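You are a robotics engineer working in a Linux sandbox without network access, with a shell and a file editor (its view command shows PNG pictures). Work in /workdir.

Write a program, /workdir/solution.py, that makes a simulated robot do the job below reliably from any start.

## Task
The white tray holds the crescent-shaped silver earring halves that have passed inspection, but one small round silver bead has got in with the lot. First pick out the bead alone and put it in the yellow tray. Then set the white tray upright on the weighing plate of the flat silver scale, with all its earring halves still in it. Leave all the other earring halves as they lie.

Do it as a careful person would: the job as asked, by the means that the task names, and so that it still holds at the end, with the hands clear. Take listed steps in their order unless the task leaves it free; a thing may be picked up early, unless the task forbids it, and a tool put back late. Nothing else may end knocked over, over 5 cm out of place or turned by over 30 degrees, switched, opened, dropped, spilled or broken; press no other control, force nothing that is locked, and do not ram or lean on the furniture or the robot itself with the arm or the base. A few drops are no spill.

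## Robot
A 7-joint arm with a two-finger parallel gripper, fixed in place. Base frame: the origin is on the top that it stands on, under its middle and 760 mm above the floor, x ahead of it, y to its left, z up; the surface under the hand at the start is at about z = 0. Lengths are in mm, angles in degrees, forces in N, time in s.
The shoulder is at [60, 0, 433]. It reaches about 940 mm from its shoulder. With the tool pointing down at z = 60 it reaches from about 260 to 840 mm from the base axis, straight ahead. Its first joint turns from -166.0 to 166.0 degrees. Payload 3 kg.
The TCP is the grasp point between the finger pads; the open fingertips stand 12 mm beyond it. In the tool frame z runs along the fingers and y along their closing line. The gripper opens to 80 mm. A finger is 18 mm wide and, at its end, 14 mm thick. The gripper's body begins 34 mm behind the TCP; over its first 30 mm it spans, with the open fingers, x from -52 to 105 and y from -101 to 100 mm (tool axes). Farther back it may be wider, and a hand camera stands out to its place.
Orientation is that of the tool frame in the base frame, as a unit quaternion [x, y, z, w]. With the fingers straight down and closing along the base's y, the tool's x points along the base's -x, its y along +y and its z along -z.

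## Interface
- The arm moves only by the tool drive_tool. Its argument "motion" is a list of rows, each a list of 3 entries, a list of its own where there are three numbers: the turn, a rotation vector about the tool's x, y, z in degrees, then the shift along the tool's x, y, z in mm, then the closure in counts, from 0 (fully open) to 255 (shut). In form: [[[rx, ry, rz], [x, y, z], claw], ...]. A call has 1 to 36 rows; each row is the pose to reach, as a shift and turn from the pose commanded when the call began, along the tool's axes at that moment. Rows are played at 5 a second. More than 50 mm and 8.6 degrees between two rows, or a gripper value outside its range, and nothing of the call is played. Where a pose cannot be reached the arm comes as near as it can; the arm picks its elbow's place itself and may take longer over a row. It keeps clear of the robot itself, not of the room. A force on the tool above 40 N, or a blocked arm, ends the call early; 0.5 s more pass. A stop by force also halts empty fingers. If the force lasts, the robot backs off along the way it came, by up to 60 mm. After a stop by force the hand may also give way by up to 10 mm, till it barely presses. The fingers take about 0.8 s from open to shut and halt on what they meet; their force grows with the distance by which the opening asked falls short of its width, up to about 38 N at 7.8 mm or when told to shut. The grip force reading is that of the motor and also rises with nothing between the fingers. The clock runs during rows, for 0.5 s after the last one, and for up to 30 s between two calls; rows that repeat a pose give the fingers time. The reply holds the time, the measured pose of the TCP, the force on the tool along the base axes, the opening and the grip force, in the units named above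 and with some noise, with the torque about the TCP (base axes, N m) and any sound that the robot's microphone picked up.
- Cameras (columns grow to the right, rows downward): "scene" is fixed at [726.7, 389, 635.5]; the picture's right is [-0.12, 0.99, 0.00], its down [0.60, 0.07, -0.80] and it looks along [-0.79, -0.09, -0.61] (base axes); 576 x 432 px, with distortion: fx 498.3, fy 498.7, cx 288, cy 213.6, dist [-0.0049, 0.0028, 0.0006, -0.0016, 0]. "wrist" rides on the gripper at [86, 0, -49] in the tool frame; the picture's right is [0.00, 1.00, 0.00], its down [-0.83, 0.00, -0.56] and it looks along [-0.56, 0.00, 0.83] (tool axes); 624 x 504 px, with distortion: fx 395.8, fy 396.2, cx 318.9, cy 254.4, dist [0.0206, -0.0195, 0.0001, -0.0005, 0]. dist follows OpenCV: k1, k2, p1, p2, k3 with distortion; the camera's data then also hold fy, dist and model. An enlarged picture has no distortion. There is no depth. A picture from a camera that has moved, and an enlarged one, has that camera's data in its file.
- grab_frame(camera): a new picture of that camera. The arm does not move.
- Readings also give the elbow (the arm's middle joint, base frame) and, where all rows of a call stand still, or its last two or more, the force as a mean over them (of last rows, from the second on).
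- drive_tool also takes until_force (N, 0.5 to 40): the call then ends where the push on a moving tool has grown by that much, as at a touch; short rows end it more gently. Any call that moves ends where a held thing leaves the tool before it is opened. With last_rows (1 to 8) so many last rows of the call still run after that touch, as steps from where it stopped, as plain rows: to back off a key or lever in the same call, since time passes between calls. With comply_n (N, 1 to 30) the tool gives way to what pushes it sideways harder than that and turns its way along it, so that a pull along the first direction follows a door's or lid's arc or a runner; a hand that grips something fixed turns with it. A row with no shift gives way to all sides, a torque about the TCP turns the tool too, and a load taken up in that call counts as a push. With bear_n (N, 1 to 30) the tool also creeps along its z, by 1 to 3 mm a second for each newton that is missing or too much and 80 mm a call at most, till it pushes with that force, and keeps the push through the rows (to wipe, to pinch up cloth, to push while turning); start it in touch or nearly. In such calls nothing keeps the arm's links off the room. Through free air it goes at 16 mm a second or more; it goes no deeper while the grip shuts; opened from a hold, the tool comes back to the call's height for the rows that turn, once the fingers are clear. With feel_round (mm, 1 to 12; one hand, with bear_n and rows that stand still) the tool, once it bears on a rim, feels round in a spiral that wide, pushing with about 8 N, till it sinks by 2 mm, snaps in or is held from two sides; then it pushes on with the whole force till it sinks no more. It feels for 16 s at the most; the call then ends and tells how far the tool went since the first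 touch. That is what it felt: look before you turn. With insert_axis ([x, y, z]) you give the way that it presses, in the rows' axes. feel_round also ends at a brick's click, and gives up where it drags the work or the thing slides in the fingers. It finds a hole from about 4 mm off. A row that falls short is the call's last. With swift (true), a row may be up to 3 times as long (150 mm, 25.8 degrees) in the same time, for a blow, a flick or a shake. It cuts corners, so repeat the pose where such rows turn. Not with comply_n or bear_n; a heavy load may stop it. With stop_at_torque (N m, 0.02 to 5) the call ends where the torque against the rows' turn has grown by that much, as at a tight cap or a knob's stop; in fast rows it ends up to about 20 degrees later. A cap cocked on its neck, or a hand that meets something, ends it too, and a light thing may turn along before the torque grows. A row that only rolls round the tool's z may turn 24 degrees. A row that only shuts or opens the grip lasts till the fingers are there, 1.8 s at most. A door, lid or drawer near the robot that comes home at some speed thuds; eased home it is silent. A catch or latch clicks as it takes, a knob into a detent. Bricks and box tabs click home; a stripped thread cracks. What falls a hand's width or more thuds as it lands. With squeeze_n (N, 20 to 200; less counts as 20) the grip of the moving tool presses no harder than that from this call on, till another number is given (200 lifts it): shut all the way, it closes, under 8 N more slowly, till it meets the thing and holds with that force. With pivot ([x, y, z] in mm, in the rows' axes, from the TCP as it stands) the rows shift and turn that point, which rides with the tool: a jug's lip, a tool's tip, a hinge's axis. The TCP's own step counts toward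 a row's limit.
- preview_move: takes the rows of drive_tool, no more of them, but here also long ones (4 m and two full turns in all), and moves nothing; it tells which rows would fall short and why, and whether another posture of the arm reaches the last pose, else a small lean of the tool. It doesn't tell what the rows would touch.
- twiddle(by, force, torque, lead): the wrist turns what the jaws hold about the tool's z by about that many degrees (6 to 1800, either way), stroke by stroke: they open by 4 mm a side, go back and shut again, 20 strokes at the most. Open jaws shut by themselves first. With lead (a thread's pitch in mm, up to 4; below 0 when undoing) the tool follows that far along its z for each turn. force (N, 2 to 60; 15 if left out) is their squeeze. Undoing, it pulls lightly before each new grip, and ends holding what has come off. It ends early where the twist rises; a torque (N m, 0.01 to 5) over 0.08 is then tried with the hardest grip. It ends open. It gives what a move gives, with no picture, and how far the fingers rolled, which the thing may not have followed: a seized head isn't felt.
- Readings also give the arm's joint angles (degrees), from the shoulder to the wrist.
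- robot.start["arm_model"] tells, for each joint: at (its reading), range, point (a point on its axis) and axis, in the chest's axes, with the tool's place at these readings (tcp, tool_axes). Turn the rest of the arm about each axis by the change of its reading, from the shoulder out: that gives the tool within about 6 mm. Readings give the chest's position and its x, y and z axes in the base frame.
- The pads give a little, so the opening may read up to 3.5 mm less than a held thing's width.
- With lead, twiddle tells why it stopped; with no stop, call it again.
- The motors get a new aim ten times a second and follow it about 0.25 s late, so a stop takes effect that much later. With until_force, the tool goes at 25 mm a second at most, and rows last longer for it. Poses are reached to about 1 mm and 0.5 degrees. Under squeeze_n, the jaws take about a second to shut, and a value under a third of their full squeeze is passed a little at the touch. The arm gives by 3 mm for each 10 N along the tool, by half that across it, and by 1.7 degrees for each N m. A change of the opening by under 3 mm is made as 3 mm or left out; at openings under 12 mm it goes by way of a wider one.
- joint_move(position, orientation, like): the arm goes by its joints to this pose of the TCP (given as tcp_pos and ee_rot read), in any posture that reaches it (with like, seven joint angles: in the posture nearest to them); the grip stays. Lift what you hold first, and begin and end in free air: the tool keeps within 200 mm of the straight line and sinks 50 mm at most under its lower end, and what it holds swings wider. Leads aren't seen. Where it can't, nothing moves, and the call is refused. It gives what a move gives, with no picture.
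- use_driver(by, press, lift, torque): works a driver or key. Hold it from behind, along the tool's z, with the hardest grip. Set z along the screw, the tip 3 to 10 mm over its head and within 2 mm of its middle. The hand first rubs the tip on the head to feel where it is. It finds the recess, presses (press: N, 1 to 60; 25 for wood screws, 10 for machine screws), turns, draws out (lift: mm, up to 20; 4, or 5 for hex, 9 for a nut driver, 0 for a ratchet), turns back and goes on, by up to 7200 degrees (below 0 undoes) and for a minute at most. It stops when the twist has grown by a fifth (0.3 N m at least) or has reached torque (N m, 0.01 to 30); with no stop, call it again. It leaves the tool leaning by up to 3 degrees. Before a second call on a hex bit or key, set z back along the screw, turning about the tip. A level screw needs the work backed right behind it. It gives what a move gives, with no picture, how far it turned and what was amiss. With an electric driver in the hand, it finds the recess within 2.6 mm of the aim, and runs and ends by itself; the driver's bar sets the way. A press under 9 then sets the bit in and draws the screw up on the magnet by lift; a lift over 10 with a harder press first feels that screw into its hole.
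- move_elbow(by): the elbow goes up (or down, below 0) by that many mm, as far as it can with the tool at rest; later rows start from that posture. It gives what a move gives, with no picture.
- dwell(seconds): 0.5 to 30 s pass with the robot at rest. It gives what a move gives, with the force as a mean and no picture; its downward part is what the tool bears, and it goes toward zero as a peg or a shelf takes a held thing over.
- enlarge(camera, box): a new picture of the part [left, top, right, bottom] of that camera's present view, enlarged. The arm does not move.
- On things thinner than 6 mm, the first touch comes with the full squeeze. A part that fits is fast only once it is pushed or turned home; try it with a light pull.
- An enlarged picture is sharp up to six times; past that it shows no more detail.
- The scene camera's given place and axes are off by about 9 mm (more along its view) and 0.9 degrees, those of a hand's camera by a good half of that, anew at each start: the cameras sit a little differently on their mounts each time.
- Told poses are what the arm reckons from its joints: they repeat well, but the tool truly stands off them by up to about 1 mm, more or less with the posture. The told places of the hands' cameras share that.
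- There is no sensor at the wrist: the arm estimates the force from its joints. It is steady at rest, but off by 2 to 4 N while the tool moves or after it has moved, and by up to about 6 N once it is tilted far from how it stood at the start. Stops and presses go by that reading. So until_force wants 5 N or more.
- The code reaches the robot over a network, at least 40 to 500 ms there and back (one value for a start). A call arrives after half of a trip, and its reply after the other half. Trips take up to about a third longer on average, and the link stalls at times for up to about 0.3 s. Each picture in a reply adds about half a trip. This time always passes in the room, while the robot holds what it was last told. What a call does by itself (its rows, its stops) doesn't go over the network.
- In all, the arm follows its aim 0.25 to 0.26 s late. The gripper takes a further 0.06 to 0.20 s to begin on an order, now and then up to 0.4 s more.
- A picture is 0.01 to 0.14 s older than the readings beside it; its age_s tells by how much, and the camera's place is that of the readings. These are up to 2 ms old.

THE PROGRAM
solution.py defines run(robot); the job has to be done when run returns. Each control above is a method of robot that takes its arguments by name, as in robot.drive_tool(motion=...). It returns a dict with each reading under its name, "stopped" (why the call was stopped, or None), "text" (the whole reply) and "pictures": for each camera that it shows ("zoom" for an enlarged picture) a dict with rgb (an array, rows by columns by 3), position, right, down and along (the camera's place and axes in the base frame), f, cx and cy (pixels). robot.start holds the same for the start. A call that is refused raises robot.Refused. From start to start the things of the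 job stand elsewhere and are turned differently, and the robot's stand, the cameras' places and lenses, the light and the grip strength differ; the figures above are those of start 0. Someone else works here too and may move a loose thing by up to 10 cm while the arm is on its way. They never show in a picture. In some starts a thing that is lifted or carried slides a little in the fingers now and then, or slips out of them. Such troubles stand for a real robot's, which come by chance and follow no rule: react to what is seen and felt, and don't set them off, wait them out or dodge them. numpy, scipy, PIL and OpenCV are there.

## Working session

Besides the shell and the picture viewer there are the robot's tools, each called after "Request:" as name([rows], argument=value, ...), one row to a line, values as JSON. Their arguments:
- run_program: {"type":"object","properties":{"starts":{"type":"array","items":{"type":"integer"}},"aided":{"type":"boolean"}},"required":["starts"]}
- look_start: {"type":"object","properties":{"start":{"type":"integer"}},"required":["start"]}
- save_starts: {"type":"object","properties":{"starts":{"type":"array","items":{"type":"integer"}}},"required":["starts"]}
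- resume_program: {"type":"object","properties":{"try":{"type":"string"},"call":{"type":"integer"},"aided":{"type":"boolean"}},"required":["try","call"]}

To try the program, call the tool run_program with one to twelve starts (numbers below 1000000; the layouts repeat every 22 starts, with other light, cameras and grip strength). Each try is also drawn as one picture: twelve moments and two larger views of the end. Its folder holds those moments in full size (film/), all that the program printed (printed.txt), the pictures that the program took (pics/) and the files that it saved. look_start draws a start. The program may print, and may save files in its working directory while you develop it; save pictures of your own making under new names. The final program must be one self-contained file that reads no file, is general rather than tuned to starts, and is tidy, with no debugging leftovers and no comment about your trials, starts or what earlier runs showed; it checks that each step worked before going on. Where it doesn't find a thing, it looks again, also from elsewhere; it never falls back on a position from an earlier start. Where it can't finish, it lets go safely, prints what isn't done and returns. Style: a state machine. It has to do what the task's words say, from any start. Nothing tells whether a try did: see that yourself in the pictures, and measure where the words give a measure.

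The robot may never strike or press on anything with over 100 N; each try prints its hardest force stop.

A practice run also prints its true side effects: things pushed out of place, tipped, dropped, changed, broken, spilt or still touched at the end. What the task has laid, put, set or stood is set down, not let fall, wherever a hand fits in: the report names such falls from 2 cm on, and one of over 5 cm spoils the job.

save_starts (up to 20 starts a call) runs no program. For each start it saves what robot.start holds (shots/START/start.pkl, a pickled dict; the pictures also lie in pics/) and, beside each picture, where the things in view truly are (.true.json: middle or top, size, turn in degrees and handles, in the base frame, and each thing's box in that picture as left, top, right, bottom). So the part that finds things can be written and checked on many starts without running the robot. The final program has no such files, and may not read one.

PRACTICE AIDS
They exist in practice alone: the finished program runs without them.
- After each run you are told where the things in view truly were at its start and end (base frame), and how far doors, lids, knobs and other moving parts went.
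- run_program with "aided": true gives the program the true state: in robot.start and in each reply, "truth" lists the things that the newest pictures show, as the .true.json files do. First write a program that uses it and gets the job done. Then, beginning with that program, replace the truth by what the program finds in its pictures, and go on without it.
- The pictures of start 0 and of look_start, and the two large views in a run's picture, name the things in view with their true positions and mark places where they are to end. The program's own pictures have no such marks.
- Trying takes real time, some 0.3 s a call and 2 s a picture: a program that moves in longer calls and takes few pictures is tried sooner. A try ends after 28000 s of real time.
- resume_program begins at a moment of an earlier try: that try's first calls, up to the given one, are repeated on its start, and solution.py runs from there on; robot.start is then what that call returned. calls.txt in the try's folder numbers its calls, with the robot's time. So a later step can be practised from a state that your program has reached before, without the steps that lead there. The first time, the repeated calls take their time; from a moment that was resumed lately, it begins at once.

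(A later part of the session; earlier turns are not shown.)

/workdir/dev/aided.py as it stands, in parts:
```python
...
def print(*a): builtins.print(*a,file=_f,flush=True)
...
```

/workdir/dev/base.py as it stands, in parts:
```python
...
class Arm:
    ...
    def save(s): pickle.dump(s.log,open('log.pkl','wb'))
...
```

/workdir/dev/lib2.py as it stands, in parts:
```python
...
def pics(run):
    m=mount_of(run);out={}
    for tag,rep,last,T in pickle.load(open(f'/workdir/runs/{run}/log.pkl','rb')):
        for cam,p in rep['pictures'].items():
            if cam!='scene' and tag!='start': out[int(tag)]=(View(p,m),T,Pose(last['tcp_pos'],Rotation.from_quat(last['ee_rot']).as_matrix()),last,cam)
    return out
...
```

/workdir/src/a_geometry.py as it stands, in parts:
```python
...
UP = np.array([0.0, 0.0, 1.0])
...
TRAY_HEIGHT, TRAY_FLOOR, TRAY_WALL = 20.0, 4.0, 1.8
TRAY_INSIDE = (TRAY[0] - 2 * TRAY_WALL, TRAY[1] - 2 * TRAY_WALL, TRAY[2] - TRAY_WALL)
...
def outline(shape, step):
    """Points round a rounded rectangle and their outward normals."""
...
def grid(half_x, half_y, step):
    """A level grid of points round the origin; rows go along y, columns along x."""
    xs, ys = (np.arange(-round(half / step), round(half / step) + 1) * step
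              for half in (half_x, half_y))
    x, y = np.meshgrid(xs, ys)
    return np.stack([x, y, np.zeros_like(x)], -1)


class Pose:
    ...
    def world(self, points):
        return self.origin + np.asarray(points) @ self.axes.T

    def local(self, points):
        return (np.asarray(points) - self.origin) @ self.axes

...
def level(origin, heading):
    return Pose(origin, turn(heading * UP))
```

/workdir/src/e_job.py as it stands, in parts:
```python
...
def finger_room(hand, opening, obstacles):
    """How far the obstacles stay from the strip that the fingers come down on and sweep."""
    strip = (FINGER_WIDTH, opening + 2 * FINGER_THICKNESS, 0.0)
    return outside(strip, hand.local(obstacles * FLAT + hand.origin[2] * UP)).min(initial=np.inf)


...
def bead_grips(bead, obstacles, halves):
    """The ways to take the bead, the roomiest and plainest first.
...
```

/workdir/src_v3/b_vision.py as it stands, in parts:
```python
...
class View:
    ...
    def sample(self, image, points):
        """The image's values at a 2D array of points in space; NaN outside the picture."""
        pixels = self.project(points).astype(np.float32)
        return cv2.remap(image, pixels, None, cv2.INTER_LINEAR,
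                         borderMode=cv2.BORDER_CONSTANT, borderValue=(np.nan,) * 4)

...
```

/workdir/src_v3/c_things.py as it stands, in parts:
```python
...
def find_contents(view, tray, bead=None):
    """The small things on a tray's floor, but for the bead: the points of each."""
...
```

```bash
cd /workdir; cat src/e_job.py; cat dev/fault_tight.py; cat dev/tring.py
```

```text
# ---------------------------------------------------------------- planning

def finger_room(hand, opening, obstacles):
    """How far the obstacles stay from the strip that the fingers come down on and sweep."""
    strip = (FINGER_WIDTH, opening + 2 * FINGER_THICKNESS, 0.0)
    return outside(strip, hand.local(obstacles * FLAT + hand.origin[2] * UP)).min(initial=np.inf)


def off_plate(points):
    """How far the nearest of the points stays from the robot's plate."""
    return outside(PLATE, points - PLATE_MIDDLE).min()


def best_first(options):
    """Of (merit, hand, opening) triples, the (hand, opening) pairs that keep the gripper's
    body clear of the trays and of the robot's plate."""
    for _, hand, opening in sorted(options, key=lambda option: -option[0]):
        body = hand.world(HAND_BODY)
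        if body[:, 2].min() > TRAY_HEIGHT + 6 and off_plate(body) > 4:
            yield hand, opening


def bead_grips(bead, obstacles, halves):
    """The ways to take the bead, the roomiest and plainest first.

    Where halves lie in the fingers' way, the fingertips stay just above them.
    """
    options = []
    for turned, shift in product(range(-220, 11, 5), (0, -2, 2, -4, 4, -6, 6)):
        heading = azimuth(bead) + turned
        upright = hand_at(bead + unit(heading) * shift + BEAD_GRIP * UP, heading)
        hand = leaned(upright)
        if hand is None:
            continue
        for opening in (20.0, 17.0, 14.0):
            room = min(finger_room(upright, opening, obstacles),
                       finger_room(hand, opening, obstacles), opening / 2 - BEAD_RADIUS, 4)
            spare = finger_room(upright, opening, halves)
            ease = opening / 30 - abs(turned - USUAL_TWIST) / 90 - abs(shift) / 3
            if room > 0 and spare > 0:
                options.append((min(room, spare + 2) + ease, hand, opening))
            elif room > 0:
                options.append((room + ease + spare / 8 - 2, hand.raised(OVER_HALVES), opening))
    return best_first(options)


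def wall_grips(tray, contents, obstacles):
    """The ways to pinch a long wall of the tray, the roomiest and best poised first."""
    load = tray.local(contents)[:, 1].mean() if len(contents) else 0.0
    options = []
    for side, shift, turned in product((1, -1), (0, -5, 5, -10, 10, -16, 16), (0, 180)):
        wall = tray.moved([shift, side * (TRAY[1] - TRAY_WALL) / 2, WALL_GRIP], turned * UP)
        upright = Pose(wall.origin, wall.axes @ FINGERS_DOWN)
        hand, room = leaned(upright), finger_room(upright, WALL_OPENING, contents)
        if wall.origin[2] < TRAY_HEIGHT + FINGERTIP:
            room = min(room, finger_room(upright, WALL_OPENING, obstacles) + 2)
        if hand is not None and room > 0:
            merit = (min(room, 2) - abs(shift) / 8 - abs(twist(upright) - MIDDLE_TWIST) / 180
                     + 0.5 * (side * load > 0))
            options.append((merit, hand, WALL_OPENING))
    return best_first(options)


def pan_of(scale):
    return scale.moved([-PAN_SHIFT, 0, SCALE_HEIGHT])


def place_on_pan(scale, tray, hand):
    """The held tray's place on the pan's middle, square to it, with the least turn of the wrist."""
    pan = pan_of(scale)
    unturned = twist(hand) + azimuth(hand.origin) - azimuth(pan.origin)
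    turns = wrap(pan.heading - tray.heading, 90) + np.array([0, -90, 90])
    beyond = np.maximum(0, abs(unturned + turns - MIDDLE_TWIST) - 120)
    return level(pan.origin, tray.heading + turns[beyond.argmin()])


def way_onto(scale, tray, hand, obstacles):
    """The held tray's places short of the scale's edge and on the scale, both at the mat's
    level, and whether nothing lies on that way."""
    start = level(tray.origin * FLAT, tray.heading)
    fingers = hand.world(outline((FINGER_WIDTH, 2 * FINGER_THICKNESS + TRAY_WALL, 0.0), 4)[0])
    swept = np.vstack([outline(TRAY, 4)[0], start.local(fingers)])
    limit = np.array([SCALE[0] / 2 - 25, SCALE[1] / 2 - 25, 0])
    ahead = scale.world(np.clip(scale.local(start.origin), -limit, limit)) - start.origin
    distance = np.linalg.norm(ahead)
    if distance < 1:
        return start, start, True
    shifts = [ahead * run / distance for run in np.arange(0, distance + 16)]
    places = [Pose(start.origin + shift, start.axes) for shift in shifts]
    short = next(place for place in places
                 if outside(SCALE, scale.local(place.world(swept))).min() < 8)
    free = all(outside(TRAY, place.local(obstacles)).min() > 1
               and finger_room(hand, TRAY_WALL, obstacles - shift) > -1
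               for place, shift in zip(places[::5], shifts[::5]))
    return short, places[-1], free


# ---------------------------------------------------------------- the job

class State(Enum):
    SURVEY = auto()
    CALIBRATE = auto()
    FIND_YELLOW = auto()
    FIND_BEAD = auto()
    PICK_BEAD = auto()
    MAKE_ROOM = auto()
    PLACE_BEAD = auto()
    CHECK_BEAD = auto()
    FIND_SCALE = auto()
    GRIP_TRAY = auto()
    CARRY_TRAY = auto()
    CHECK_TRAY = auto()
    DONE = auto()


@dataclass
class Thing:
    name: str
    colour: str
    shape: tuple
    height: float
    pose: Pose = None

    def find_in(self, view, around, reach):
        """The thing's rough pose by its colour and size, or None."""
        score, pose = find_by_colour(view, self.colour, self.shape, self.height, around, reach)
        return pose if score > 0.62 else None


class Job:
    """The state machine: each state is the method of its name and returns the next state."""

    def __init__(self, robot):
        self.robot, self.arm = robot, Arm(robot)
        self.white = Thing("white tray", "silver", TRAY, TRAY_HEIGHT)
        self.yellow = Thing("yellow tray", "yellow", TRAY, TRAY_HEIGHT)
        self.scale = Thing("scale", "silver", SCALE, SCALE_HEIGHT)
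        self.mount, self.sightings = np.zeros(6), []
        self.bead, self.bead_drop, self.halves = None, BEAD_GRIP + BEAD_RADIUS, 0
        self.load = self.marks = None
        self.obstacles = self.contents = NO_POINTS
        self.blocked, self.unfolded = [], False
        self.to_do = {State.CHECK_BEAD: "the bead is not in the yellow tray",
                      State.CHECK_TRAY: "the white tray is not on the scale"}

    def run(self):
        state, visits = State.SURVEY, Counter()
        try:
            while state is not State.DONE:
                visits[state] += 1
                if visits[state] > MOST_VISITS:
                    raise Failure(f"the step {state.name} keeps going wrong")
                state = getattr(self, state.name.lower())()
        except Exception as reason:  # Whatever stops the job, the hand has to let go.
            print(f"Stopped: {reason}.")
            self.let_go()
        print("Not done: " + "; ".join(self.to_do.values()) + "." if self.to_do else "Done.")

    def let_go(self):
        """Set down whatever is held and take the hand clear."""
        with suppress(self.robot.Refused):
            if self.arm.opening == 0:
                here = self.arm.pose
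                self.arm.feel_down(Pose(here.origin * FLAT + (FINGERTIP + 1) * UP, here.axes))
                self.arm.grip(WALL_OPENING + 2)
            self.arm.rise(SAFE_HEIGHT + 40)

    # Looking.

    def picture(self):
        return View(self.robot.grab_frame(camera="wrist")["pictures"]["wrist"], self.mount)

    def close_up(self, view, tray):
        """An enlarged picture of the part of the view that holds the tray."""
        corners = np.array(list(product((-75, 75), (-60, 60), (0, TRAY_HEIGHT))))
        pixels, size = view.project(tray.world(corners)), np.array(view.shade.shape[::-1])
        half = size / 2 * min(1.0, max(np.ptp(pixels, axis=0) / size))
        middle = np.clip((pixels.min(0) + pixels.max(0)) / 2, half, size - half)
        box = [int(edge) for edge in (*(middle - half), *(middle + half))]
        return View(self.robot.enlarge(camera="wrist", box=box)["pictures"]["zoom"], self.mount)

    def look(self, target, height, turned=USUAL_TWIST):
        goal = viewpoint(target, height, turned)
        if self.unfolded:
            self.arm.rise(SAFE_HEIGHT)
            if self.arm.opening:
                self.arm.opening = FULLY_OPEN
            self.arm.travel(goal)
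        else:
            self.arm.unfold(goal)
            self.unfolded = True
        return self.picture()

    def wide_views(self, thing):
        """Views from high up, each with the place that it looks at: the thing's last place,
        where the fixed camera shows it, and then all round the robot."""
        if thing.pose is not None:
            yield self.look(thing.pose.origin * FLAT, WIDE_HEIGHT), thing.pose.origin
        scene = View(self.robot.grab_frame(camera="scene")["pictures"]["scene"])
        anchor = self.yellow.find_in(scene, SHOULDER, 800)
        seen = thing.find_in(scene, *((anchor.origin, 350) if anchor else (SHOULDER, 800)))
        places = [pose.origin * FLAT for pose in (seen, anchor, thing.pose) if pose is not None]
        first = azimuth(places[0] if places else self.arm.pose.origin)
        round_about = sorted(range(-100, 101, 40), key=lambda angle: abs(angle - first))
        for place in places + [SHOULDER + 370 * unit(angle) for angle in round_about]:
            yield self.look(place, WIDE_HEIGHT + 20, -20.0), place

    def supports(self, thing, around):
        """The planes that a tray may stand on: the mat, the scale, or aslant on its edge."""
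        planes = [Pose(around * FLAT)]
        if thing is self.white and self.scale.pose is not None:
            planes.append(Pose(around * FLAT + SCALE_HEIGHT * UP))
            spot = self.scale.pose.local(around) * FLAT
            axis = np.argmax(abs(spot[:2]) - np.array(SCALE[:2]) / 2)
            outward = np.eye(3)[axis] * np.sign(spot[axis])
            spot[axis] = outward[axis] * SCALE[axis] / 2
            edge = self.scale.pose.moved(spot + SCALE_HEIGHT * UP)
            planes += [edge.moved(rotation=np.cross(UP, outward) * slope)
                       for slope in (10, 14, 18, 23)]
        return planes

    def locate(self, thing, height=CLOSE_HEIGHT, turned=USUAL_TWIST):
        """Measure a tray's pose from near by; gives the plain and the enlarged view of it."""
        def guesses():
            if thing.pose is not None:
                yield thing.pose
            for view, around in self.wide_views(thing):
                guess, _ = spot_tray(view, thing.colour, self.supports(thing, around), 150,
                                     range(0, 180, 3))
                if guess is not None:
                    yield settled(view, guess)

        for guess, way in zip(guesses(), chain([(height, turned)], cycle(VIEWS))):
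            view = self.look(guess.origin, *way)
            zoom = self.close_up(view, guess)
            tray, _ = spot_tray(zoom, thing.colour, [guess], 20, range(-8, 9, 2))
            if tray is not None:
                thing.pose = settled(zoom, tray)
                return view, zoom
        raise Failure(f"the {thing.name} is nowhere to be seen")

    def locate_scale(self):
        for view, around in self.wide_views(self.scale):
            rough = self.scale.find_in(view, around, 350)
            if rough is None:
                continue
            if gap(rough.origin, around) > 60:
                view = self.look(rough.origin, WIDE_HEIGHT)
                rough = self.scale.find_in(view, rough.origin, 250) or rough
            agreed, pose, _ = fit_scale(view, rough)
            pose = face_display(view, pose)
            if agreed > 0.55 and pose is not None:
                self.scale.pose = pose
                return
        raise Failure("the scale is nowhere to be seen")

    def things_on_mat(self, view, around, bead=None):
        """Points of the yellow tray's foot and of the outlines of whatever else lies on the mat."""
        known = [thing for thing in (self.white, self.yellow, self.scale) if thing.pose is not None]
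        points = around * FLAT + grid(170, 170, 1.5)
        strange = (view.sample(view.share("mat"), points) < 0.3) & (view.contrast(points) > 0.25)
        strange &= ~hidden_by_fingers(view, self.arm.pose, points)
        for thing, height in product(known, np.linspace(0, TRAY_HEIGHT, 4)):
            sighted = view.at_height(points, thing.pose.origin[2] + height)
            strange &= outside(thing.shape, thing.pose.local(sighted)) > 5
        if bead is not None:
            strange &= np.linalg.norm(view.at_height(points, bead[2]) - bead, axis=-1) > 12
        return np.vstack([points[strange], self.yellow.pose.world(outline(TRAY, 2)[0])])

    def bead_in_yellow(self):
        for height, turned in VIEWS[:2]:
            _, zoom = self.locate(self.yellow, height, turned)
            if find_bead_in(zoom, self.yellow.pose) is not None:
                return True
        return False

    def bead_in_white(self):
        """Look for the bead in the white tray from one side after another."""
        for height, turned in VIEWS:
            _, zoom = self.locate(self.white, height, turned)
            tray = self.white.pose
            self.bead = find_bead_in(zoom, tray)
            if self.bead is not None:
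                contents = find_contents(zoom, tray, self.bead)
                self.halves = self.halves or len(contents)
                self.contents = np.vstack(contents + [NO_POINTS])
                self.obstacles = tray.world(outline(TRAY_INSIDE, 1)[0])
                return True
        return False

    def bead_on_mat(self):
        """Look for a dropped bead along the gap between the two trays, and round them."""
        white, yellow = self.white.pose, self.yellow.pose
        middle = level((white.origin + yellow.origin) * FLAT / 2,
                       bearing(yellow.origin - white.origin))
        along_gap = wrap(middle.heading + 90 - azimuth(middle.origin) - USUAL_TWIST, 180)
        for turned, shift in product((along_gap, 0), ((0, 0), (0, -90), (0, 90), (-110, 0))):
            place = middle.moved([*shift, 0])
            view = self.look(place.origin, CLOSE_HEIGHT, USUAL_TWIST + turned)
            self.bead = find_bead(view, place, 80, 80)
            if self.bead is not None:
                self.obstacles = np.vstack([white.world(outline(TRAY, 2)[0]),
                                            self.things_on_mat(view, self.bead, self.bead)])
                return True
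        return False

    def bead_still_there(self):
        """Check on the bead from close above it, or else on the tray whose wall hides it."""
        view = self.picture()
        for tray in (self.white.pose, self.yellow.pose):
            if behind_wall(view, tray, self.bead):
                return still_there(view, tray)
        bead = find_bead(view, Pose(self.bead - BEAD_RADIUS * UP), 6, 6)
        return bead is not None and gap(bead, self.bead) < 3

    def sight_white(self, view, rough):
        """Note the white tray's rim in a view whose camera is not calibrated yet."""
        zoom = self.close_up(view, rough)
        planes = [rough.moved(height * UP) for height in range(-16, 17, 4)]
        tray, rays = spot_tray(zoom, self.white.colour, planes, 25, range(-8, 9, 2))
        if tray is not None:
            self.white.pose = level(tray.origin * FLAT, tray.heading)
            self.sightings.append((zoom, tray, rays))
        return tray is not None

    # Holding.

    def first_reachable(self, grips):
        """The first grip that the arm can get to, but for those on which it was held up before."""
        for hand, opening in grips:
            tried = any(gap(hand.origin, other.origin) < 8
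                        and abs(wrap(hand.heading - other.heading)) < 20 for other in self.blocked)
            if not tried and self.arm.can_reach(hand):
                return hand, opening
        return None, None

    def holds_bead(self):
        return abs(self.arm.width - BEAD_WIDTH) < 2

    def holds_wall(self):
        return 0.8 < self.arm.width < 4.5

    def take_tray(self, view, zoom):
        """Pinch a wall of the white tray that the two views show; tells whether it is held."""
        arm, tray = self.arm, self.white.pose
        contents = np.vstack(find_contents(zoom, tray) + [NO_POINTS])
        self.obstacles = self.things_on_mat(view, tray.origin)
        around = np.vstack([self.obstacles, self.scale.pose.world(outline(SCALE, 2)[0])])
        hand, opening = self.first_reachable(wall_grips(tray, contents, around))
        if hand is None:
            raise Failure("the fingers have no room at the white tray's walls")
        if arm.hover(hand, opening):
            if not still_there(self.picture(), tray):
                return False
            if arm.feel_down(hand):
                arm.grip(0)
        if not self.holds_wall():
            self.blocked.append(hand)
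            arm.grip(opening)
            return False
        self.load = arm.pose.relative(tray)
        self.marks = rim_marks(self.picture(), arm.pose, self.load)
        return True

    def follow_slide(self):
        """Measure how far the tray has slid down in the fingers; tells whether the grip will do."""
        view, hand = self.picture(), self.arm.pose
        sunk = max(np.arange(0, 13, 0.5),
                   key=lambda depth: np.sum(self.marks * rim_marks(view, hand, self.load, depth)))
        self.load = self.load.moved(-sunk * UP)
        return sunk < 7

    def carry(self, places):
        """Take the held tray through these places; tells whether it is still held."""
        poses = [self.arm.pose]
        for place in places:
            poses += between(poses[-1], place.absolute(self.load.inverse()), CARRY_STEP)
        return self.arm.follow(poses[1:]) and self.holds_wall()

    def set_down(self, support):
        """Lower the held tray on to what lies at this height under it, and let go."""
        arm = self.arm
        place = arm.pose.absolute(self.load)
        if self.holds_wall():
            arm.feel_down(arm.pose.raised(support - 0.7 - place.origin[2]))
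        arm.grip(WALL_OPENING + 2)
        self.white.pose = level(place.origin * FLAT + support * UP, place.heading)

    # States.

    def survey(self):
        self.sightings = []
        for view, around in self.wide_views(self.white):
            rough = self.white.find_in(view, around, 350)
            if rough is not None and self.sight_white(view, rough):
                self.yellow.pose = self.yellow.find_in(view, around, 400)
                return State.CALIBRATE
        raise Failure("the white tray is nowhere to be seen")

    def calibrate(self):
        """See the white tray with the hand turned two ways, to learn how the camera sits."""
        for height, turned in VIEWS[1::-1]:
            view = self.look(self.white.pose.origin, height, turned)
            if not self.sight_white(view, self.white.pose):
                return State.SURVEY
        mount, tray, error = fit_mount(self.sightings)
        if error > 0.3 or np.linalg.norm(mount[:3]) > 25:
            return State.SURVEY
        self.mount, self.white.pose = mount, tray
        return State.FIND_YELLOW

    def find_yellow(self):
        self.locate(self.yellow)
        return State.FIND_BEAD

    def find_bead(self):
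        if self.bead_in_white():
            return State.PICK_BEAD
        if self.bead_in_yellow():
            return State.CHECK_BEAD
        if self.bead_on_mat():
            return State.PICK_BEAD
        raise Failure("the bead is nowhere to be seen")

    def pick_bead(self):
        arm = self.arm
        hand, opening = self.first_reachable(bead_grips(self.bead, self.obstacles, self.contents))
        if hand is None:
            return State.MAKE_ROOM
        if arm.hover(hand, opening):
            if not self.bead_still_there():
                return State.FIND_BEAD
            if arm.feel_down(hand):
                arm.grip(0)
        if self.holds_bead():
            self.bead_drop = arm.pose.origin[2] - (self.bead[2] - BEAD_RADIUS)
            arm.rise(BEAD_CARRY_HEIGHT)
        else:
            self.blocked.append(hand)
        if self.holds_bead():
            return State.PLACE_BEAD
        arm.grip(opening)
        return State.FIND_BEAD

    def make_room(self):
        """Shift the white tray off a dropped bead close beside it, or away from the robot."""
        beside = outside(TRAY, self.white.pose.local(self.bead))
        if 0 < beside < ASIDE:
            away_from = self.bead
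        elif beside < 0 and off_plate(self.bead) < abs(HAND_BODY).max() + 10:
            away_from = SHOULDER
        else:
            raise Failure("the fingers have no room round the bead")
        self.locate_scale()
        if self.take_tray(*self.locate(self.white)):
            tray = self.white.pose
            way = unit(bearing(tray.origin - away_from))
            around = np.vstack([self.obstacles, self.scale.pose.world(outline(SCALE, 2)[0])])
            places = [Pose(tray.origin + run * way, tray.axes) for run in np.arange(6, ASIDE, 2)]
            free = [place for place in places if outside(TRAY, place.local(around)).min() > 3]
            if not free:
                raise Failure("the white tray cannot be shifted to make room for the fingers")
            self.carry([tray.raised(SKIM), free[-1].raised(SKIM)])
            self.set_down(0.0)
        return State.FIND_BEAD

    def place_bead(self):
        arm, tray = self.arm, self.yellow.pose
        heading = azimuth(tray.origin) + twist(arm.pose)
        arrived = arm.travel(hand_at(tray.origin + BEAD_CARRY_HEIGHT * UP, heading))
        if not self.holds_bead():
            arm.grip(WALL_OPENING)
            return State.CHECK_BEAD
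        low = hand_at(tray.origin + (TRAY_FLOOR + self.bead_drop) * UP, arm.pose.heading)
        if arrived and still_there(self.picture(), tray):
            if arm.feel_down(low) or arm.pose.origin[2] < low.origin[2] + 8:
                arm.grip(20.0)
                return State.CHECK_BEAD
        self.locate(self.yellow)
        return State.PLACE_BEAD

    def check_bead(self):
        if not self.bead_in_yellow():
            return State.FIND_BEAD
        del self.to_do[State.CHECK_BEAD]
        return State.FIND_SCALE

    def find_scale(self):
        self.locate_scale()
        return State.GRIP_TRAY

    def grip_tray(self):
        view, zoom = self.locate(self.white)
        if not scale_still_there(view, self.scale.pose):
            return State.FIND_SCALE
        return State.CARRY_TRAY if self.take_tray(view, zoom) else State.GRIP_TRAY

    def carry_tray(self):
        """Carry the tray close above the mat and the scale, so that it never has far to fall."""
        arm, tray, scale = self.arm, self.white.pose, self.scale.pose
        goal = place_on_pan(scale, tray, arm.pose)
        short, onto, free = way_onto(scale, tray, arm.pose, self.obstacles)
        high = SCALE_HEIGHT + CLEARANCE if free else TRAY_HEIGHT + 10
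        if free and tray.origin[2] < 1:
            first = [tray.raised(SKIM)] * 2 + [short.raised(SKIM)] * 2
        else:
            first = [tray.raised(SKIM), level(tray.origin * FLAT + high * UP, tray.heading)]
        if self.carry(first + [short.raised(high)]) and self.follow_slide():
            self.carry([short.raised(high)] * 2 + [onto.raised(high), goal.raised(CLEARANCE)])
        place = arm.pose.absolute(self.load)
        support = SCALE_HEIGHT if outside(SCALE, scale.local(place.origin)) < -15 else 0.0
        if self.holds_wall() and not support and gap(place.origin, short.origin) > 4:
            self.carry([short.raised(high)])
        self.set_down(support)
        return State.CHECK_TRAY

    def check_tray(self):
        _, zoom = self.locate(self.white)
        tray = self.white.pose
        halves = len(find_contents(zoom, tray))
        self.locate_scale()
        foot = pan_of(self.scale.pose).local(tray.world(outline(TRAY, 10)[0]))
        if outside(PAN, foot).max() > -3 or abs(foot[:, 2]).max() > 1:
            return State.GRIP_TRAY
        del self.to_do[State.CHECK_TRAY]
        if halves < self.halves:
            self.to_do[State.DONE] = f"the tray shows only {halves} of {self.halves} halves"
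        return State.DONE


def run(robot):
    Job(robot).run()

_pb=Job.place_bead;_once=[]
def _pb2(s):
    # put the bead back into the white tray at a cramped spot, then forget about it
    if not _once:
        _once.append(1)
        W=s.white.pose
        sg=1 if W.local(s.contents)[:,0].mean()<0 else -1
        tight=gap(W.origin,SHOULDER)<240
        spot=[(-12,30,0),(-14,-28,0),(0,-31,0),(-8,31,0)][K%4]
        _say('spot',spot)
        spot=W.world(np.array(spot,float)*[sg,sg,1])
        h=azimuth(spot)-15
        s.arm.travel(leaned(hand_at(spot+45*UP,h)))
        s.arm.move(leaned(hand_at(spot+(20+13)*UP,h)))
        s.arm.grip(14)
        _say('FAULT injected')
        return State.FIND_BEAD
    return _pb(s)
Job.place_bead=_pb2
K=0
_run0=run
def run(robot):
    global K
    K=int(abs(robot.start['tcp_pos'][0]))
    _run0(robot)
exec(open('/workdir/dev/lib2.py').read())
from multiprocessing import Pool
cv2.setNumThreads(1)
def one(arg):
    run,out=arg
    txt=open(f'/workdir/runs/{run}/dbg.txt').read()
    m=re.search(r'pic (\d+) *\n.*spot_tray.*\n.*settled P\(([-\d.]+),([-\d.]+),([-\d.]+) h([-\d.]+).*\n.*find_bead \[(.*?)\]',txt)
    P=pics(run);v=P[int(m.group(1))][0]
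    tray=level([float(m.group(2)),float(m.group(3)),0],float(m.group(5)));bead=np.array(eval(m.group(6)))
    contents=find_contents(v,tray,bead);C=np.vstack(contents)
    d=out*unit(azimuth(tray.origin));C=C+d;bead=bead+d;tray=Pose(tray.origin+d,tray.axes)
    obs=tray.world(outline(TRAY_INSIDE,1)[0]);fine=tray.world(outline(TRAY_INSIDE,.3)[0])
    t=time.time();h,o=next(bead_grips(bead,obs,C));print(run,out,'nominal twist',round(twist(h)),o,round(h.tilt,1),'plate',outside(PLATE,h.world(HAND_BODY)-PLATE_MIDDLE).min().round(),round(time.time()-t,2))
    for h,o in list(wall_grips(tray,C,NO_POINTS))[:2]: print('    wall',h.origin.round(),round(h.heading),round(h.tilt,1),'plate',outside(PLATE,h.world(HAND_BODY)-PLATE_MIDDLE).min().round())
    rows=[]
    for y in range(32,-33,-4):
        r=''
        for x in range(-48,49,4):
            b=tray.world([x,y,8.5])
            if outside(TRAY_INSIDE,np.array([x,y,0.]))>-4.5: r+=' '
            elif np.linalg.norm((C-b)[:,:2],axis=1).min()<5.5: r+='h'
            else:
                g=next(bead_grips(b,obs,C),None)
                if g is None: r+='#';continue
                room=finger_room(g[0],g[1],fine)
                r+='!' if room<0 else str(int(room)) if room<2 else '^' if finger_room(g[0],g[1],C)<-0.6 else '.'
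        rows.append(r)
    return rows
runs=[('043_start213',0),('043_start243',0),('043_start243',20),('043_start246',0),('043_start246',20)]
with Pool(2) as p: out=p.map(one,runs)
for rs in zip(*out): print(' | '.join(rs))
```

```bash
cd /workdir; sed -n 80,140p runs/048_start220/dbg.txt | cut -c1-170; ls runs/048_start220/pics | head -80 | tr '\n' ' '
```

```text
 45.8    fit_scale (1.00 P(265.3,386.2,0.0 h1.9 t0.0) [138]) 
 45.8    face_display P(265.3,386.2,0.0 h1.9 t0.0) 
 49.2 drive 13 [78.2, 331.4, 110.1] 47 [72, 20, 3, 159, -54, 1, -99] Fz 0.7 w 80.1  
 49.2  pic 20
 49.2  pic 21
 49.2    spot_tray (P(65.2,315.2,0.0 h92.9 t0.1) [136]) 
 49.2    settled P(65.2,315.2,0.0 h92.9 t0.0) 
 49.2    find_contents ([103] [109] [119] [140] [211]) 
 49.2    things_on_mat [2117] 
 49.2    can_reach True 
 52.1 drive 8 [27.2, 313.6, 52.4] 93 [120, 42, -34, 151, -72, -23, -109] Fz 0.8 w 26.0  
 53.8 drive 3 [27.2, 313.7, 52.4] 93 [120, 42, -34, 151, -72, -22, -108] Fz 0.6 w 11.0  
 53.8  pic 22
 53.8    agreed 0.82 0.3
 53.8    still_there True 
 56.2 drive 8 [25.7, 313.3, 17.7] 93 [120, 49, -30, 150, -58, -27, -119] Fz -0.1 w 11.0  
 56.2    feel_down True 
 57.8 drive 3 [25.7, 313.3, 17.7] 93 [120, 49, -30, 150, -58, -27, -119] Fz 0.1 w 2.4  
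 57.8  pic 23
 59.3 drive 4 [26.2, 343.2, 20.0] 93 [110, 46, -24, 145, -67, -19, -114] Fz -0.8 w 2.4  
 60.2 drive 2 [26.2, 343.1, 17.7] 93 [111, 46, -24, 144, -66, -19, -115] Fz 1.0 w 2.4  
 60.2    feel_down True 
 61.6 drive 3 [26.3, 343.1, 17.6] 93 [111, 46, -24, 144, -66, -19, -115] Fz 0.1 w 14.5  
 61.6    make_room State.FIND_BEAD [1.2s]
 63.2 drive 5 [25.8, 343.2, 64.1] 93 [92, 32, -9, 149, -74, -5, -116] Fz -0.3 w 14.5  
 65.5 drive 8 [80.3, 360.6, 110.3] 47 [69, 22, 8, 156, -46, 4, -105] Fz 0.0 w 79.6  
 65.5  pic 24
 65.5  pic 25
 65.5    spot_tray (P(65.1,345.1,0.3 h93.0 t0.1) [136]) 
 65.5    settled P(64.9,344.9,0.0 h93.0 t0.0) 
 65.5    find_bead [93.7, 330.4, 8.5] 
 65.5    find_contents ([112] [144] [128] [208]) 
 65.5    find_bead State.PICK_BEAD 
 65.5    can_reach True 
 68.3 drive 7 [93.9, 330.0, 52.5] 4 [90, 34, -12, 156, -34, -12, -72] Fz 1.3 w 25.5  
 69.5 drive 3 [94.0, 330.0, 52.4] 4 [90, 34, -12, 156, -34, -12, -72] Fz 1.3 w 19.6  
 69.5  pic 26
 69.5    agreed 0.64 0.4
 69.5    still_there True 
 72.0 drive 9 [93.3, 331.2, 18.0] 4 [92, 42, -13, 153, -32, -17, -72] Fz 3.3 w 19.6  
 72.0    feel_down True 
 73.8 drive 3 [92.6, 330.9, 17.0] 5 [92, 42, -13, 153, -32, -17, -72] Fz 1.1 w 7.9  
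 75.0 drive 3 [92.8, 330.5, 45.5] 5 [90, 36, -12, 156, -34, -13, -72] Fz 0.1 w 7.9  
 75.0    pick_bead State.PLACE_BEAD 
 76.6 drive 5 [83.5, 460.1, 45.8] 7 [76, 39, 5, 136, -30, 6, -77] Fz -0.2 w 7.9  
 76.6  pic 27
 76.6    agreed 0.76 0.2
 76.6    still_there True 
 78.7 drive 7 [83.0, 459.8, 16.9] 7 [80, 44, 2, 133, -31, 3, -75] Fz 3.0 w 7.9  
 78.7    feel_down True 
 80.1 drive 3 [83.0, 459.8, 16.6] 7 [80, 44, 2, 133, -31, 3, -75] Fz 2.1 w 20.0  
 80.1    place_bead State.CHECK_BEAD 
 81.7 drive 5 [83.0, 459.3, 64.1] 7 [75, 36, 6, 137, -30, 8, -76] Fz -1.2 w 20.0  
 83.7 drive 7 [97.5, 476.7, 110.9] 46 [58, 31, 22, 136, -38, 18, -113] Fz -0.3 w 79.9  
 83.7  pic 28
 83.7  pic 29
 83.7    spot_tray (P(83.2,460.2,0.5 h93.7 t0.0) [136]) 
 83.7    settled P(82.9,459.9,0.0 h93.7 t0.0) 
 83.7    find_bead [85.0, 459.0, 8.5] 
 83.7    check_bead State.FIND_SCALE 
 87.2 drive 12 [398.6, 438.3, 289.1] 13 [25, 14, 27, 126, -9, 43, -134] Fz -0.1 w 79.9  
000_scene.json 000_scene.png 000_wrist.json 000_wrist.png 001_scene.json 001_scene.png 005_wrist.json 005_wrist.png 006_zoom.json 006_zoom.png 008_wrist.json 008_wrist.png 009_zoom.json 009_zoom.png 012_wrist.json 012_wrist.png 013_zoom.json 013_zoom.png 015_wrist.json 015_wrist.png 016_zoom.json 016_zoom.png 018_wrist.json 018_wrist.png 019_zoom.json 019_zoom.png 023_wrist.json 023_wrist.png 026_wrist.json 026_wrist.png 027_zoom.json 027_zoom.png 031_wrist.json 031_wrist.png 042_wrist.json 042_wrist.png 043_zoom.json 043_zoom.png 044_scene.json 044_scene.png 046_wrist.json 046_wrist.png 049_wrist.json 049_wrist.png 050_zoom.json 050_zoom.png 054_wrist.json 054_wrist.png 058_wrist.json 058_wrist.png 065_wrist.json 065_wrist.png 066_zoom.json 066_zoom.png 071_wrist.json 071_wrist.png 077_wrist.json 077_wrist.png 083_wrist.json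 083_wrist.png 084_zoom.json 084_zoom.png 087_wrist.json 087_wrist.png 089_wrist.json 089_wrist.png 090_zoom.json 090_zoom.png 094_wrist.json 094_wrist.png 097_wrist.json 097_wrist.png 100_wrist.json 100_wrist.png 107_wrist.json 107_wrist.png 108_zoom.json 108_zoom.png 111_wrist.json 111_wrist.png 
```

```bash
cd /workdir; cat src/a_geometry.py src/d_arm.py
```

```text
"""Move the bead from the white tray to the yellow one, then set the white tray on the scale.

Lengths are in mm, angles in degrees, forces in N. A heading is the direction, seen from
above, of the tool's x axis, which is the side of the hand that carries the camera.
"""
from collections import Counter
from contextlib import suppress
from dataclasses import dataclass
from enum import Enum, auto
from itertools import chain, cycle, product

import cv2
import numpy as np
from scipy.optimize import least_squares
from scipy.spatial.transform import Rotation

UP = np.array([0.0, 0.0, 1.0])
FLAT = np.array([1.0, 1.0, 0.0])
SHOULDER = np.array([60.0, 0.0, 0.0])
NO_POINTS = np.empty((0, 3))

# The things: outlines are (length, width, corner radius).
TRAY = (110.0, 80.0, 8.2)
TRAY_HEIGHT, TRAY_FLOOR, TRAY_WALL = 20.0, 4.0, 1.8
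TRAY_INSIDE = (TRAY[0] - 2 * TRAY_WALL, TRAY[1] - 2 * TRAY_WALL, TRAY[2] - TRAY_WALL)
SCALE = (220.0, 170.0, 20.0)
SCALE_HEIGHT = 18.0
PAN, PAN_SHIFT = (140.0, 146.0, 0.0), 18.0
TARE_BUTTON = np.array([85.0, 55.0, 0.0])
BEAD_RADIUS = 4.5

# The robot: its hand, its reach, and the raised plate that it stands on.
FINGERS_DOWN = np.diag([1.0, -1.0, -1.0])
FULLY_OPEN, FINGER_WIDTH, FINGER_THICKNESS, FINGERTIP = 80.0, 18.0, 15.0, 12.0
SQUEEZE, TOUCH = 20, 9
HAND_BODY = np.array([(x, side * y, -34.0) for side in (-1, 1) for x, y in
                      ((-52, 20), (-32, 60), (-32, 101), (32, 101), (32, 60), (70, 20), (105, 20))])
NEAR_REACH, REACH_PER_LEAN, MOST_LEAN = 258.0, 10.0, 8.0
PLATE, PLATE_MIDDLE = (340.0, 348.0, 0.0), np.array([-23.0, 43.0, 0.0])

# How the job is done: heights are those of the TCP.
BEAD_GRIP, BEAD_WIDTH, OVER_HALVES = 8.7, 8.3, 1.6
WALL_GRIP, WALL_OPENING = 17.5, 12.0
HOVER, SKIM, CLEARANCE, CARRY_STEP, ASIDE = 35.0, 2.5, 4.5, 22.0, 34.0
BEAD_CARRY_HEIGHT, SAFE_HEIGHT, CLOSE_HEIGHT, WIDE_HEIGHT = 45.0, 65.0, 110.0, 290.0
USUAL_TWIST, MIDDLE_TWIST = -40.0, -135.0
VIEWS = ((CLOSE_HEIGHT, USUAL_TWIST), (170.0, -110.0), (150.0, 10.0), (170.0, -170.0))
MOST_VISITS = 7


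# ---------------------------------------------------------------- geometry

def wrap(angle, period=360.0):
    return (angle + period / 2) % period - period / 2


def unit(heading):
    return np.array([np.cos(np.radians(heading)), np.sin(np.radians(heading)), 0.0])


def bearing(vector):
    return np.degrees(np.arctan2(vector[1], vector[0]))


def turn(rotation_vector):
    return Rotation.from_rotvec(rotation_vector, degrees=True).as_matrix()


def gap(a, b):
    """Distance between two points as seen from above."""
    return np.linalg.norm((a - b) * FLAT)


def outside(shape, points):
    """Signed distance of points, in the shape's own axes, from a rounded rectangle."""
    length, width, radius = shape
    over = np.abs(points[..., :2]) - [length / 2 - radius, width / 2 - radius]
    return np.linalg.norm(np.maximum(over, 0), axis=-1) + np.minimum(over.max(-1), 0) - radius


def outline(shape, step):
    """Points round a rounded rectangle and their outward normals."""
    length, width, radius = shape
    points, normals = [], []
    for side in range(4):
        normal, along = unit(90 * side), unit(90 * side + 90)
        out, half = (length / 2, width / 2) if side % 2 == 0 else (width / 2, length / 2)
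        half -= radius
        for offset in np.linspace(-half, half, int(2 * half / step) + 2):
            points.append(normal * out + along * offset)
            normals.append(normal)
        for angle in np.linspace(0, 90, int(1.6 * radius / step) + 2)[1:-1]:
            normals.append(unit(90 * side + angle))
            points.append(normal * (out - radius) + along * half + normals[-1] * radius)
    return np.array(points), np.array(normals)


def grid(half_x, half_y, step):
    """A level grid of points round the origin; rows go along y, columns along x."""
    xs, ys = (np.arange(-round(half / step), round(half / step) + 1) * step
              for half in (half_x, half_y))
    x, y = np.meshgrid(xs, ys)
    return np.stack([x, y, np.zeros_like(x)], -1)


class Pose:
    """A place and axes. For a tray or the scale: the middle of its foot, x along its length."""

    def __init__(self, origin, axes=np.eye(3)):
        self.origin, self.axes = np.array(origin, float), np.array(axes, float)

    @property
    def heading(self):
        return bearing(self.axes[:, 0])

    @property
    def tilt(self):
        return np.degrees(np.arccos(min(1.0, abs(self.axes[2, 2]))))

    def world(self, points):
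        return self.origin + np.asarray(points) @ self.axes.T

    def local(self, points):
        return (np.asarray(points) - self.origin) @ self.axes

    def moved(self, shift=(0, 0, 0), rotation=(0, 0, 0)):
        """This pose shifted along and turned about its own axes."""
        return Pose(self.world(shift), self.axes @ turn(rotation))

    def relative(self, other):
        """The other pose, in this one's axes."""
        return Pose(self.local(other.origin), self.axes.T @ other.axes)

    def absolute(self, other):
        """A pose that is given in this one's axes, in the base frame."""
        return Pose(self.world(other.origin), self.axes @ other.axes)

    def inverse(self):
        return Pose(-self.origin @ self.axes, self.axes.T)

    def raised(self, height):
        return Pose(self.origin + height * UP, self.axes)


def level(origin, heading):
    return Pose(origin, turn(heading * UP))


# ---------------------------------------------------------------- arm

class Failure(Exception):
    """A step that cannot be finished."""


def azimuth(point):
    return bearing(point - SHOULDER)


def twist(pose):
    """A hand's heading against the arm's own, in the range that the last joint can turn."""
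    return wrap(pose.heading - azimuth(pose.origin) - MIDDLE_TWIST) + MIDDLE_TWIST


def hand_at(point, heading):
    return Pose(point, turn(heading * UP) @ FINGERS_DOWN)


def leaned(hand):
    """The hand, leaned about its fingertips as far as it must to get this near the base.

    Gives None where it would have to lean too far.
    """
    outward = unit(azimuth(hand.origin))
    need = ((NEAR_REACH - gap(hand.origin, SHOULDER)) / REACH_PER_LEAN
            + np.degrees(hand.axes[:, 2] @ outward))
    effect = hand.axes[:, 0] @ outward
    if need > MOST_LEAN * abs(effect):
        return None
    lean = need / effect if need > 0 else 0.0
    corner = FINGER_WIDTH / 2 * np.sin(np.radians(abs(lean)))
    return hand.moved(FINGERTIP * UP, [0, -lean, 0]).moved(-(FINGERTIP + corner) * UP)


def viewpoint(target, height, turned):
    """The hand's pose, height above the target, from which its camera sees the target."""
    heading = azimuth(target) + turned
    point = target + unit(heading) * (0.675 * height - 53) + height * UP
    nearest = 88 + np.sqrt(max(0, 225 ** 2 - (point[2] - 226) ** 2))
    point += unit(azimuth(point)) * max(0, nearest - gap(point, SHOULDER))
    return hand_at(point, azimuth(point) + turned)


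def between(start, goal, step, round_base=False):
    """The poses on the way from start to goal, straight or on a curve round the base."""
    sweep = azimuth(goal.origin) - azimuth(start.origin)
    roll = sweep + twist(goal) - twist(start) if round_base else wrap(goal.heading - start.heading)
    lean = Rotation.from_matrix(start.axes.T @ turn(-roll * UP) @ goal.axes).as_rotvec(degrees=True)
    radii = np.array([gap(pose.origin, SHOULDER) for pose in (start, goal)])
    length = np.linalg.norm(goal.origin - start.origin)
    if round_base:
        length = max(length, radii.max() * np.radians(abs(sweep)))
    count = int(max(length / step, (abs(roll) + np.linalg.norm(lean)) / 7.5)) + 1
    poses = []
    for part in np.arange(1, count + 1) / count:
        point = start.origin + part * (goal.origin - start.origin)
        if round_base:
            outward = unit(azimuth(start.origin) + part * sweep)
            point = SHOULDER + outward * (radii @ [1 - part, part]) + point[2] * UP
        poses.append(Pose(point, turn(part * roll * UP) @ start.axes @ turn(part * lean)))
    return poses


class Arm:
    """The robot's moves, in the base frame."""

    def __init__(self, robot):
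        self.robot, self.reading, self.opening = robot, robot.start, FULLY_OPEN

    @property
    def pose(self):
        return Pose(self.reading["tcp_pos"], Rotation.from_quat(self.reading["ee_rot"]).as_matrix())

    @property
    def width(self):
        return self.reading["width"]

    def rows(self, poses):
        here, claw = self.pose, round(255 * (1 - self.opening / FULLY_OPEN))
        return [[Rotation.from_matrix(here.axes.T @ pose.axes).as_rotvec(degrees=True).tolist(),
                 here.local(pose.origin).tolist(), claw] for pose in poses]

    def follow(self, poses, **options):
        """Go through the poses; tells whether the last one was reached without a stop."""
        poses = poses + poses[-1:]
        for first in range(0, len(poses), 30):
            part = poses[first:first + 30]
            self.reading = self.robot.drive_tool(motion=self.rows(part), **options)
            missed = np.linalg.norm(self.pose.origin - part[-1].origin)
            if self.reading["stopped"] or missed > 4:
                return False
        return True

    def move(self, goal, step=25.0, **options):
        return self.follow(between(self.pose, goal, step), **options)

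    def travel(self, goal):
        """Go to a pose above the things, in a fresh posture if the present one falls short."""
        self.rise(min(SAFE_HEIGHT, goal.origin[2]))
        if self.follow(between(self.pose, goal, 35.0, round_base=True)):
            return True
        if self.reading["stopped"] or abs(self.reading["joint angles"][4]) < 90:
            return False
        return (self.straighten(viewpoint(self.pose.origin * FLAT, WIDE_HEIGHT, USUAL_TWIST))
                and self.follow(between(self.pose, goal, 35.0, round_base=True)))

    def rise(self, height):
        here = self.pose
        if here.origin[2] < height - 3:
            self.move(here.moved([0, 0, here.origin[2] - height]), 15.0)

    def feel_down(self, goal):
        """Go gently to the pose; tells whether it got there before touching anything."""
        for attempt in range(3):
            before = self.pose.origin[2]
            self.move(goal, 5.0, until_force=TOUCH)
            if self.pose.origin[2] < goal.origin[2] + 1.2:
                return True
            if attempt and before - self.pose.origin[2] < 1:
                break
        return False

    def grip(self, opening):
        self.opening = opening
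        self.follow([self.pose] * 2, squeeze_n=SQUEEZE)

    def hover(self, goal, opening):
        """Go to stand over the pose with the fingers this far apart; tells whether it does."""
        self.opening = opening
        arrived = self.travel(goal.moved(-HOVER * UP))
        if abs(self.width - opening) > 3:
            self.grip(opening)
        return arrived

    def can_reach(self, goal):
        poses = between(self.pose, goal.moved(-HOVER * UP), 60.0, round_base=True)[-35:] + [goal]
        return "fall short" not in self.robot.preview_move(motion=self.rows(poses))["text"]

    def by_joints(self, goal, posture):
        """Go to a pose in the posture nearest to the given one; tells whether it could."""
        try:
            self.reading = self.robot.joint_move(
                position=goal.origin.tolist(), like=[float(angle) for angle in posture],
                orientation=Rotation.from_matrix(goal.axes).as_quat().tolist())
        except self.robot.Refused:
            return False
        return not self.reading["stopped"]

    def straighten(self, goal):
        """Go to a high pose with the elbow up and the wrist in line; tells whether it could."""
        self.rise(goal.origin[2])
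        return self.by_joints(goal, [azimuth(goal.origin), 0, 0, 150, 0, 30, -180 - twist(goal)])

    def stand_up(self, toward):
        """Stand upright toward an azimuth, the hand above the mast; tells whether it could."""
        hand = hand_at(SHOULDER + 285 * unit(toward) + 1180 * UP, toward - 90)
        first = np.clip(toward, -150, 150)
        return self.by_joints(hand.moved(rotation=[80, 0, 0]),
                              [first, -25, toward - first, 55, 0, 70, -90])

    def unfold(self, goal):
        """Go to a high pose from whatever posture the arm is in.

        An arm that is hooked behind the robot's mast is led clear of it and then over it.
        """
        start, end = azimuth(self.pose.origin), azimuth(goal.origin)
        for toward in start + np.sign(start - end) * np.arange(0, 150, 25):
            if self.straighten(goal):
                return
            self.rise(420)
            self.move(hand_at(SHOULDER + 560 * unit(toward) + 420 * UP,
                              self.pose.heading + toward - azimuth(self.pose.origin)))
            if self.reading["stopped"]:
                break
            self.reading = self.robot.move_elbow(by=200)
            if self.stand_up(toward) and self.stand_up(end) and self.move(goal, 40.0):
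                return
        raise Failure("the arm finds no way to the trays")
```

```bash
cd /workdir; python3 -c "
from PIL import Image
P='runs/048_start220/pics/'
fs=['027_zoom','043_zoom','066_zoom','071_wrist','090_zoom','108_zoom']
ims=[Image.open(P+f+'.png').convert('RGB').resize((520,420)) for f in fs]
o=Image.new('RGB',(1560,840))
for i,m in enumerate(ims): o.paste(m,(520*(i%3),420*(i//3)))
o.save('/tmp/m.png')"
```

```text
(no output)
```

View /tmp/m.png

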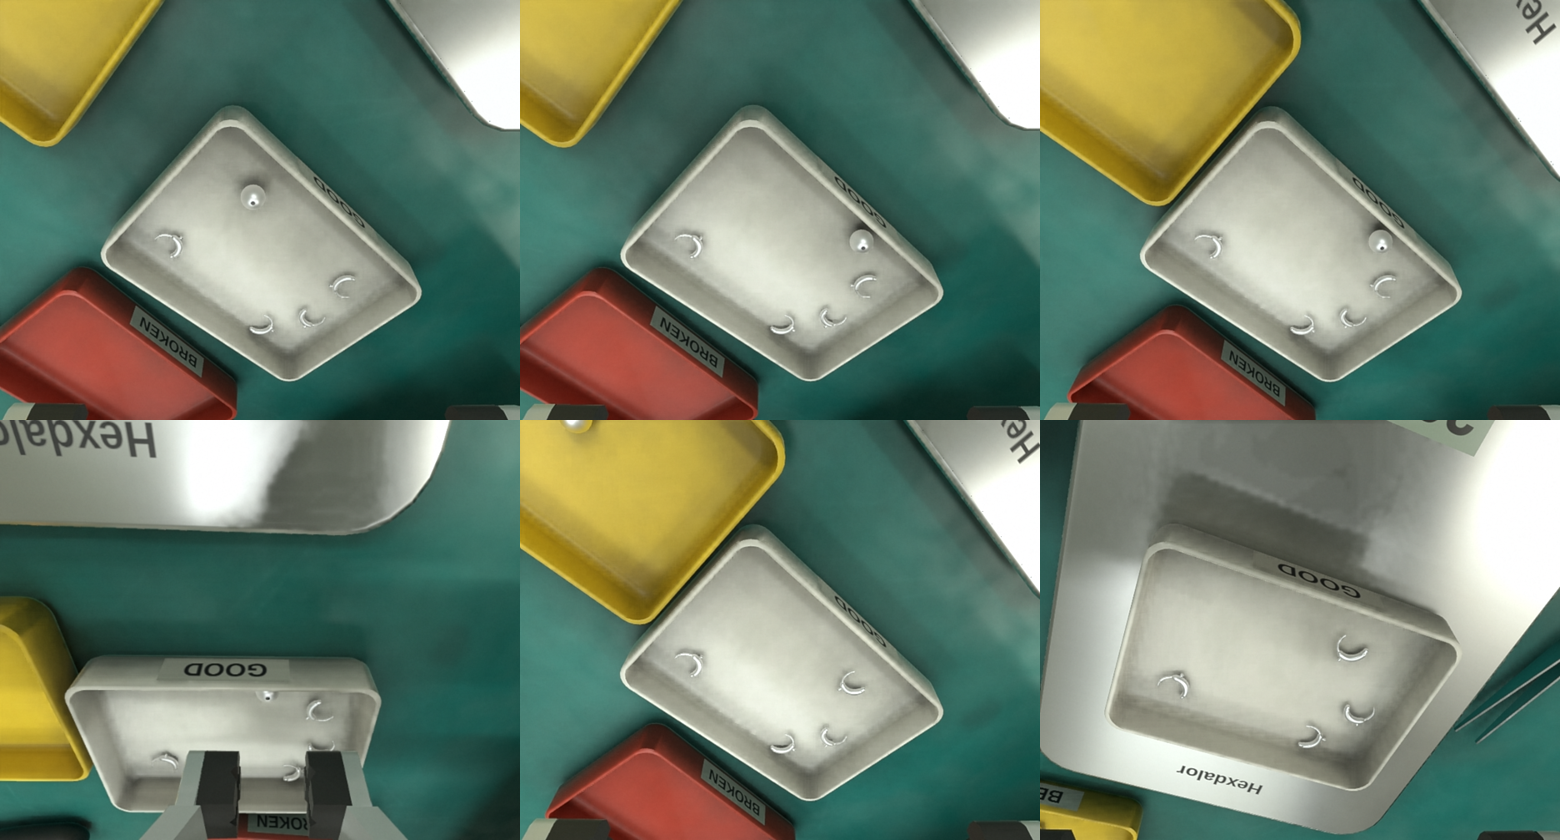

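```bash
cd /workdir; cat dev/lib2.py | head -40; cat > /tmp/t220.py <<'EOF'
exec(open('/workdir/dev/lib2.py').read())
P=pics('048_start220');v=P[25][0]
tray=level([64.9,344.9,0],93.0);bead=np.array([93.7,330.4,8.5])
contents=find_contents(v,tray,bead);C=np.vstack(contents)
obs=tray.world(outline(TRAY_INSIDE,1)[0])
for i,(h,o) in enumerate(bead_grips(bead,obs,C)):
    print(h.origin.round(1),round(h.heading),round(h.tilt,1),o,'walls',round(finger_room(h,o,obs),1),'halves',round(finger_room(h,o,C),1))
    if i>12:break
# rectified picture w/ marks
cells=grid(55,40,0.1)+(TRAY_FLOOR+1.5)*UP
img=np.nan_to_num(v.sample(v.shade,tray.world(cells)))
img=cv2.cvtColor(np.uint8(np.clip(img/img.max(),0,1)*255),cv2.COLOR_GRAY2BGR)
for p in tray.local(C): cv2.circle(img,(int((p[0]+55)*10),int((p[1]+40)*10)),1,(0,0,255),-1)
h,o=next(bead_grips(bead,obs,C))
for p in tray.local(h.world(outline((18,o+30,0),1)[0])): cv2.circle(img,(int((p[0]+55)*10),int((p[1]+40)*10)),1,(255,0,0),-1)
cv2.imwrite('/tmp/m.png',img)
EOF
python3 /tmp/t220.py
```

```text
import pickle,json,glob,time,sys,re
exec(''.join(open(f).read() for f in sorted(glob.glob('/workdir/src/[a-e]_*.py'))))
W,Y,S='good parts tray','bent parts tray','bench scale'
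def mount_of(run):
    m=re.search(r'fit_mount \(\[(.*?)\]',open(f'/workdir/runs/{run}/dbg.txt').read());return np.array(eval(m.group(1)),float)
def pics(run):
    m=mount_of(run);out={}
    for tag,rep,last,T in pickle.load(open(f'/workdir/runs/{run}/log.pkl','rb')):
        for cam,p in rep['pictures'].items():
            if cam!='scene' and tag!='start': out[int(tag)]=(View(p,m),T,Pose(last['tcp_pos'],Rotation.from_quat(last['ee_rot']).as_matrix()),last,cam)
    return out
def draw(view,items,name=None):
    im=np.ascontiguousarray(view.rgb[...,::-1].astype(np.uint8))
    for pts,col in items:
        for u,v in view.project(pts).reshape(-1,2): cv2.circle(im,(int(round(u*8)),int(round(v*8))),8,col,-1,cv2.LINE_AA,3)
    if name: cv2.imwrite(name,im)
    return im
[ 93.7 330.4  17.2] 4 0.0 20.0 walls 0.7 halves 0.4
[ 93.7 330.4  17.2] 4 0.0 17.0 walls 0.7 halves 0.4
[ 93.7 330.4  17.2] 4 0.0 14.0 walls 0.7 halves 0.4
[ 89.7 330.1  18.8] 4 0.0 20.0 walls 4.7 halves -3.6
[ 89.7 330.1  18.8] 4 0.0 17.0 walls 4.7 halves -3.2
[ 91.7 330.1  17.2] 9 0.0 14.0 walls 0.9 halves 0.2
[ 91.7 330.1  17.2] 9 0.0 17.0 walls 0.7 halves 0.2
[ 91.7 330.1  17.2] 9 0.0 20.0 walls 0.6 halves 0.2
[ 91.7 330.3  18.8] 4 0.0 20.0 walls 2.7 halves -1.6
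[ 91.7 330.3  18.8] 4 0.0 17.0 walls 2.7 halves -1.6
[ 89.7 330.5  18.8] -1 0.0 17.0 walls 3.6 halves -4.3
[ 87.8 329.4  18.8] 9 0.0 20.0 walls 4.5 halves -3.8
[ 89.7 330.5  18.8] -1 0.0 20.0 walls 3.6 halves -4.8
[ 87.8 329.4  18.8] 9 0.0 17.0 walls 4.7 halves -3.8
```

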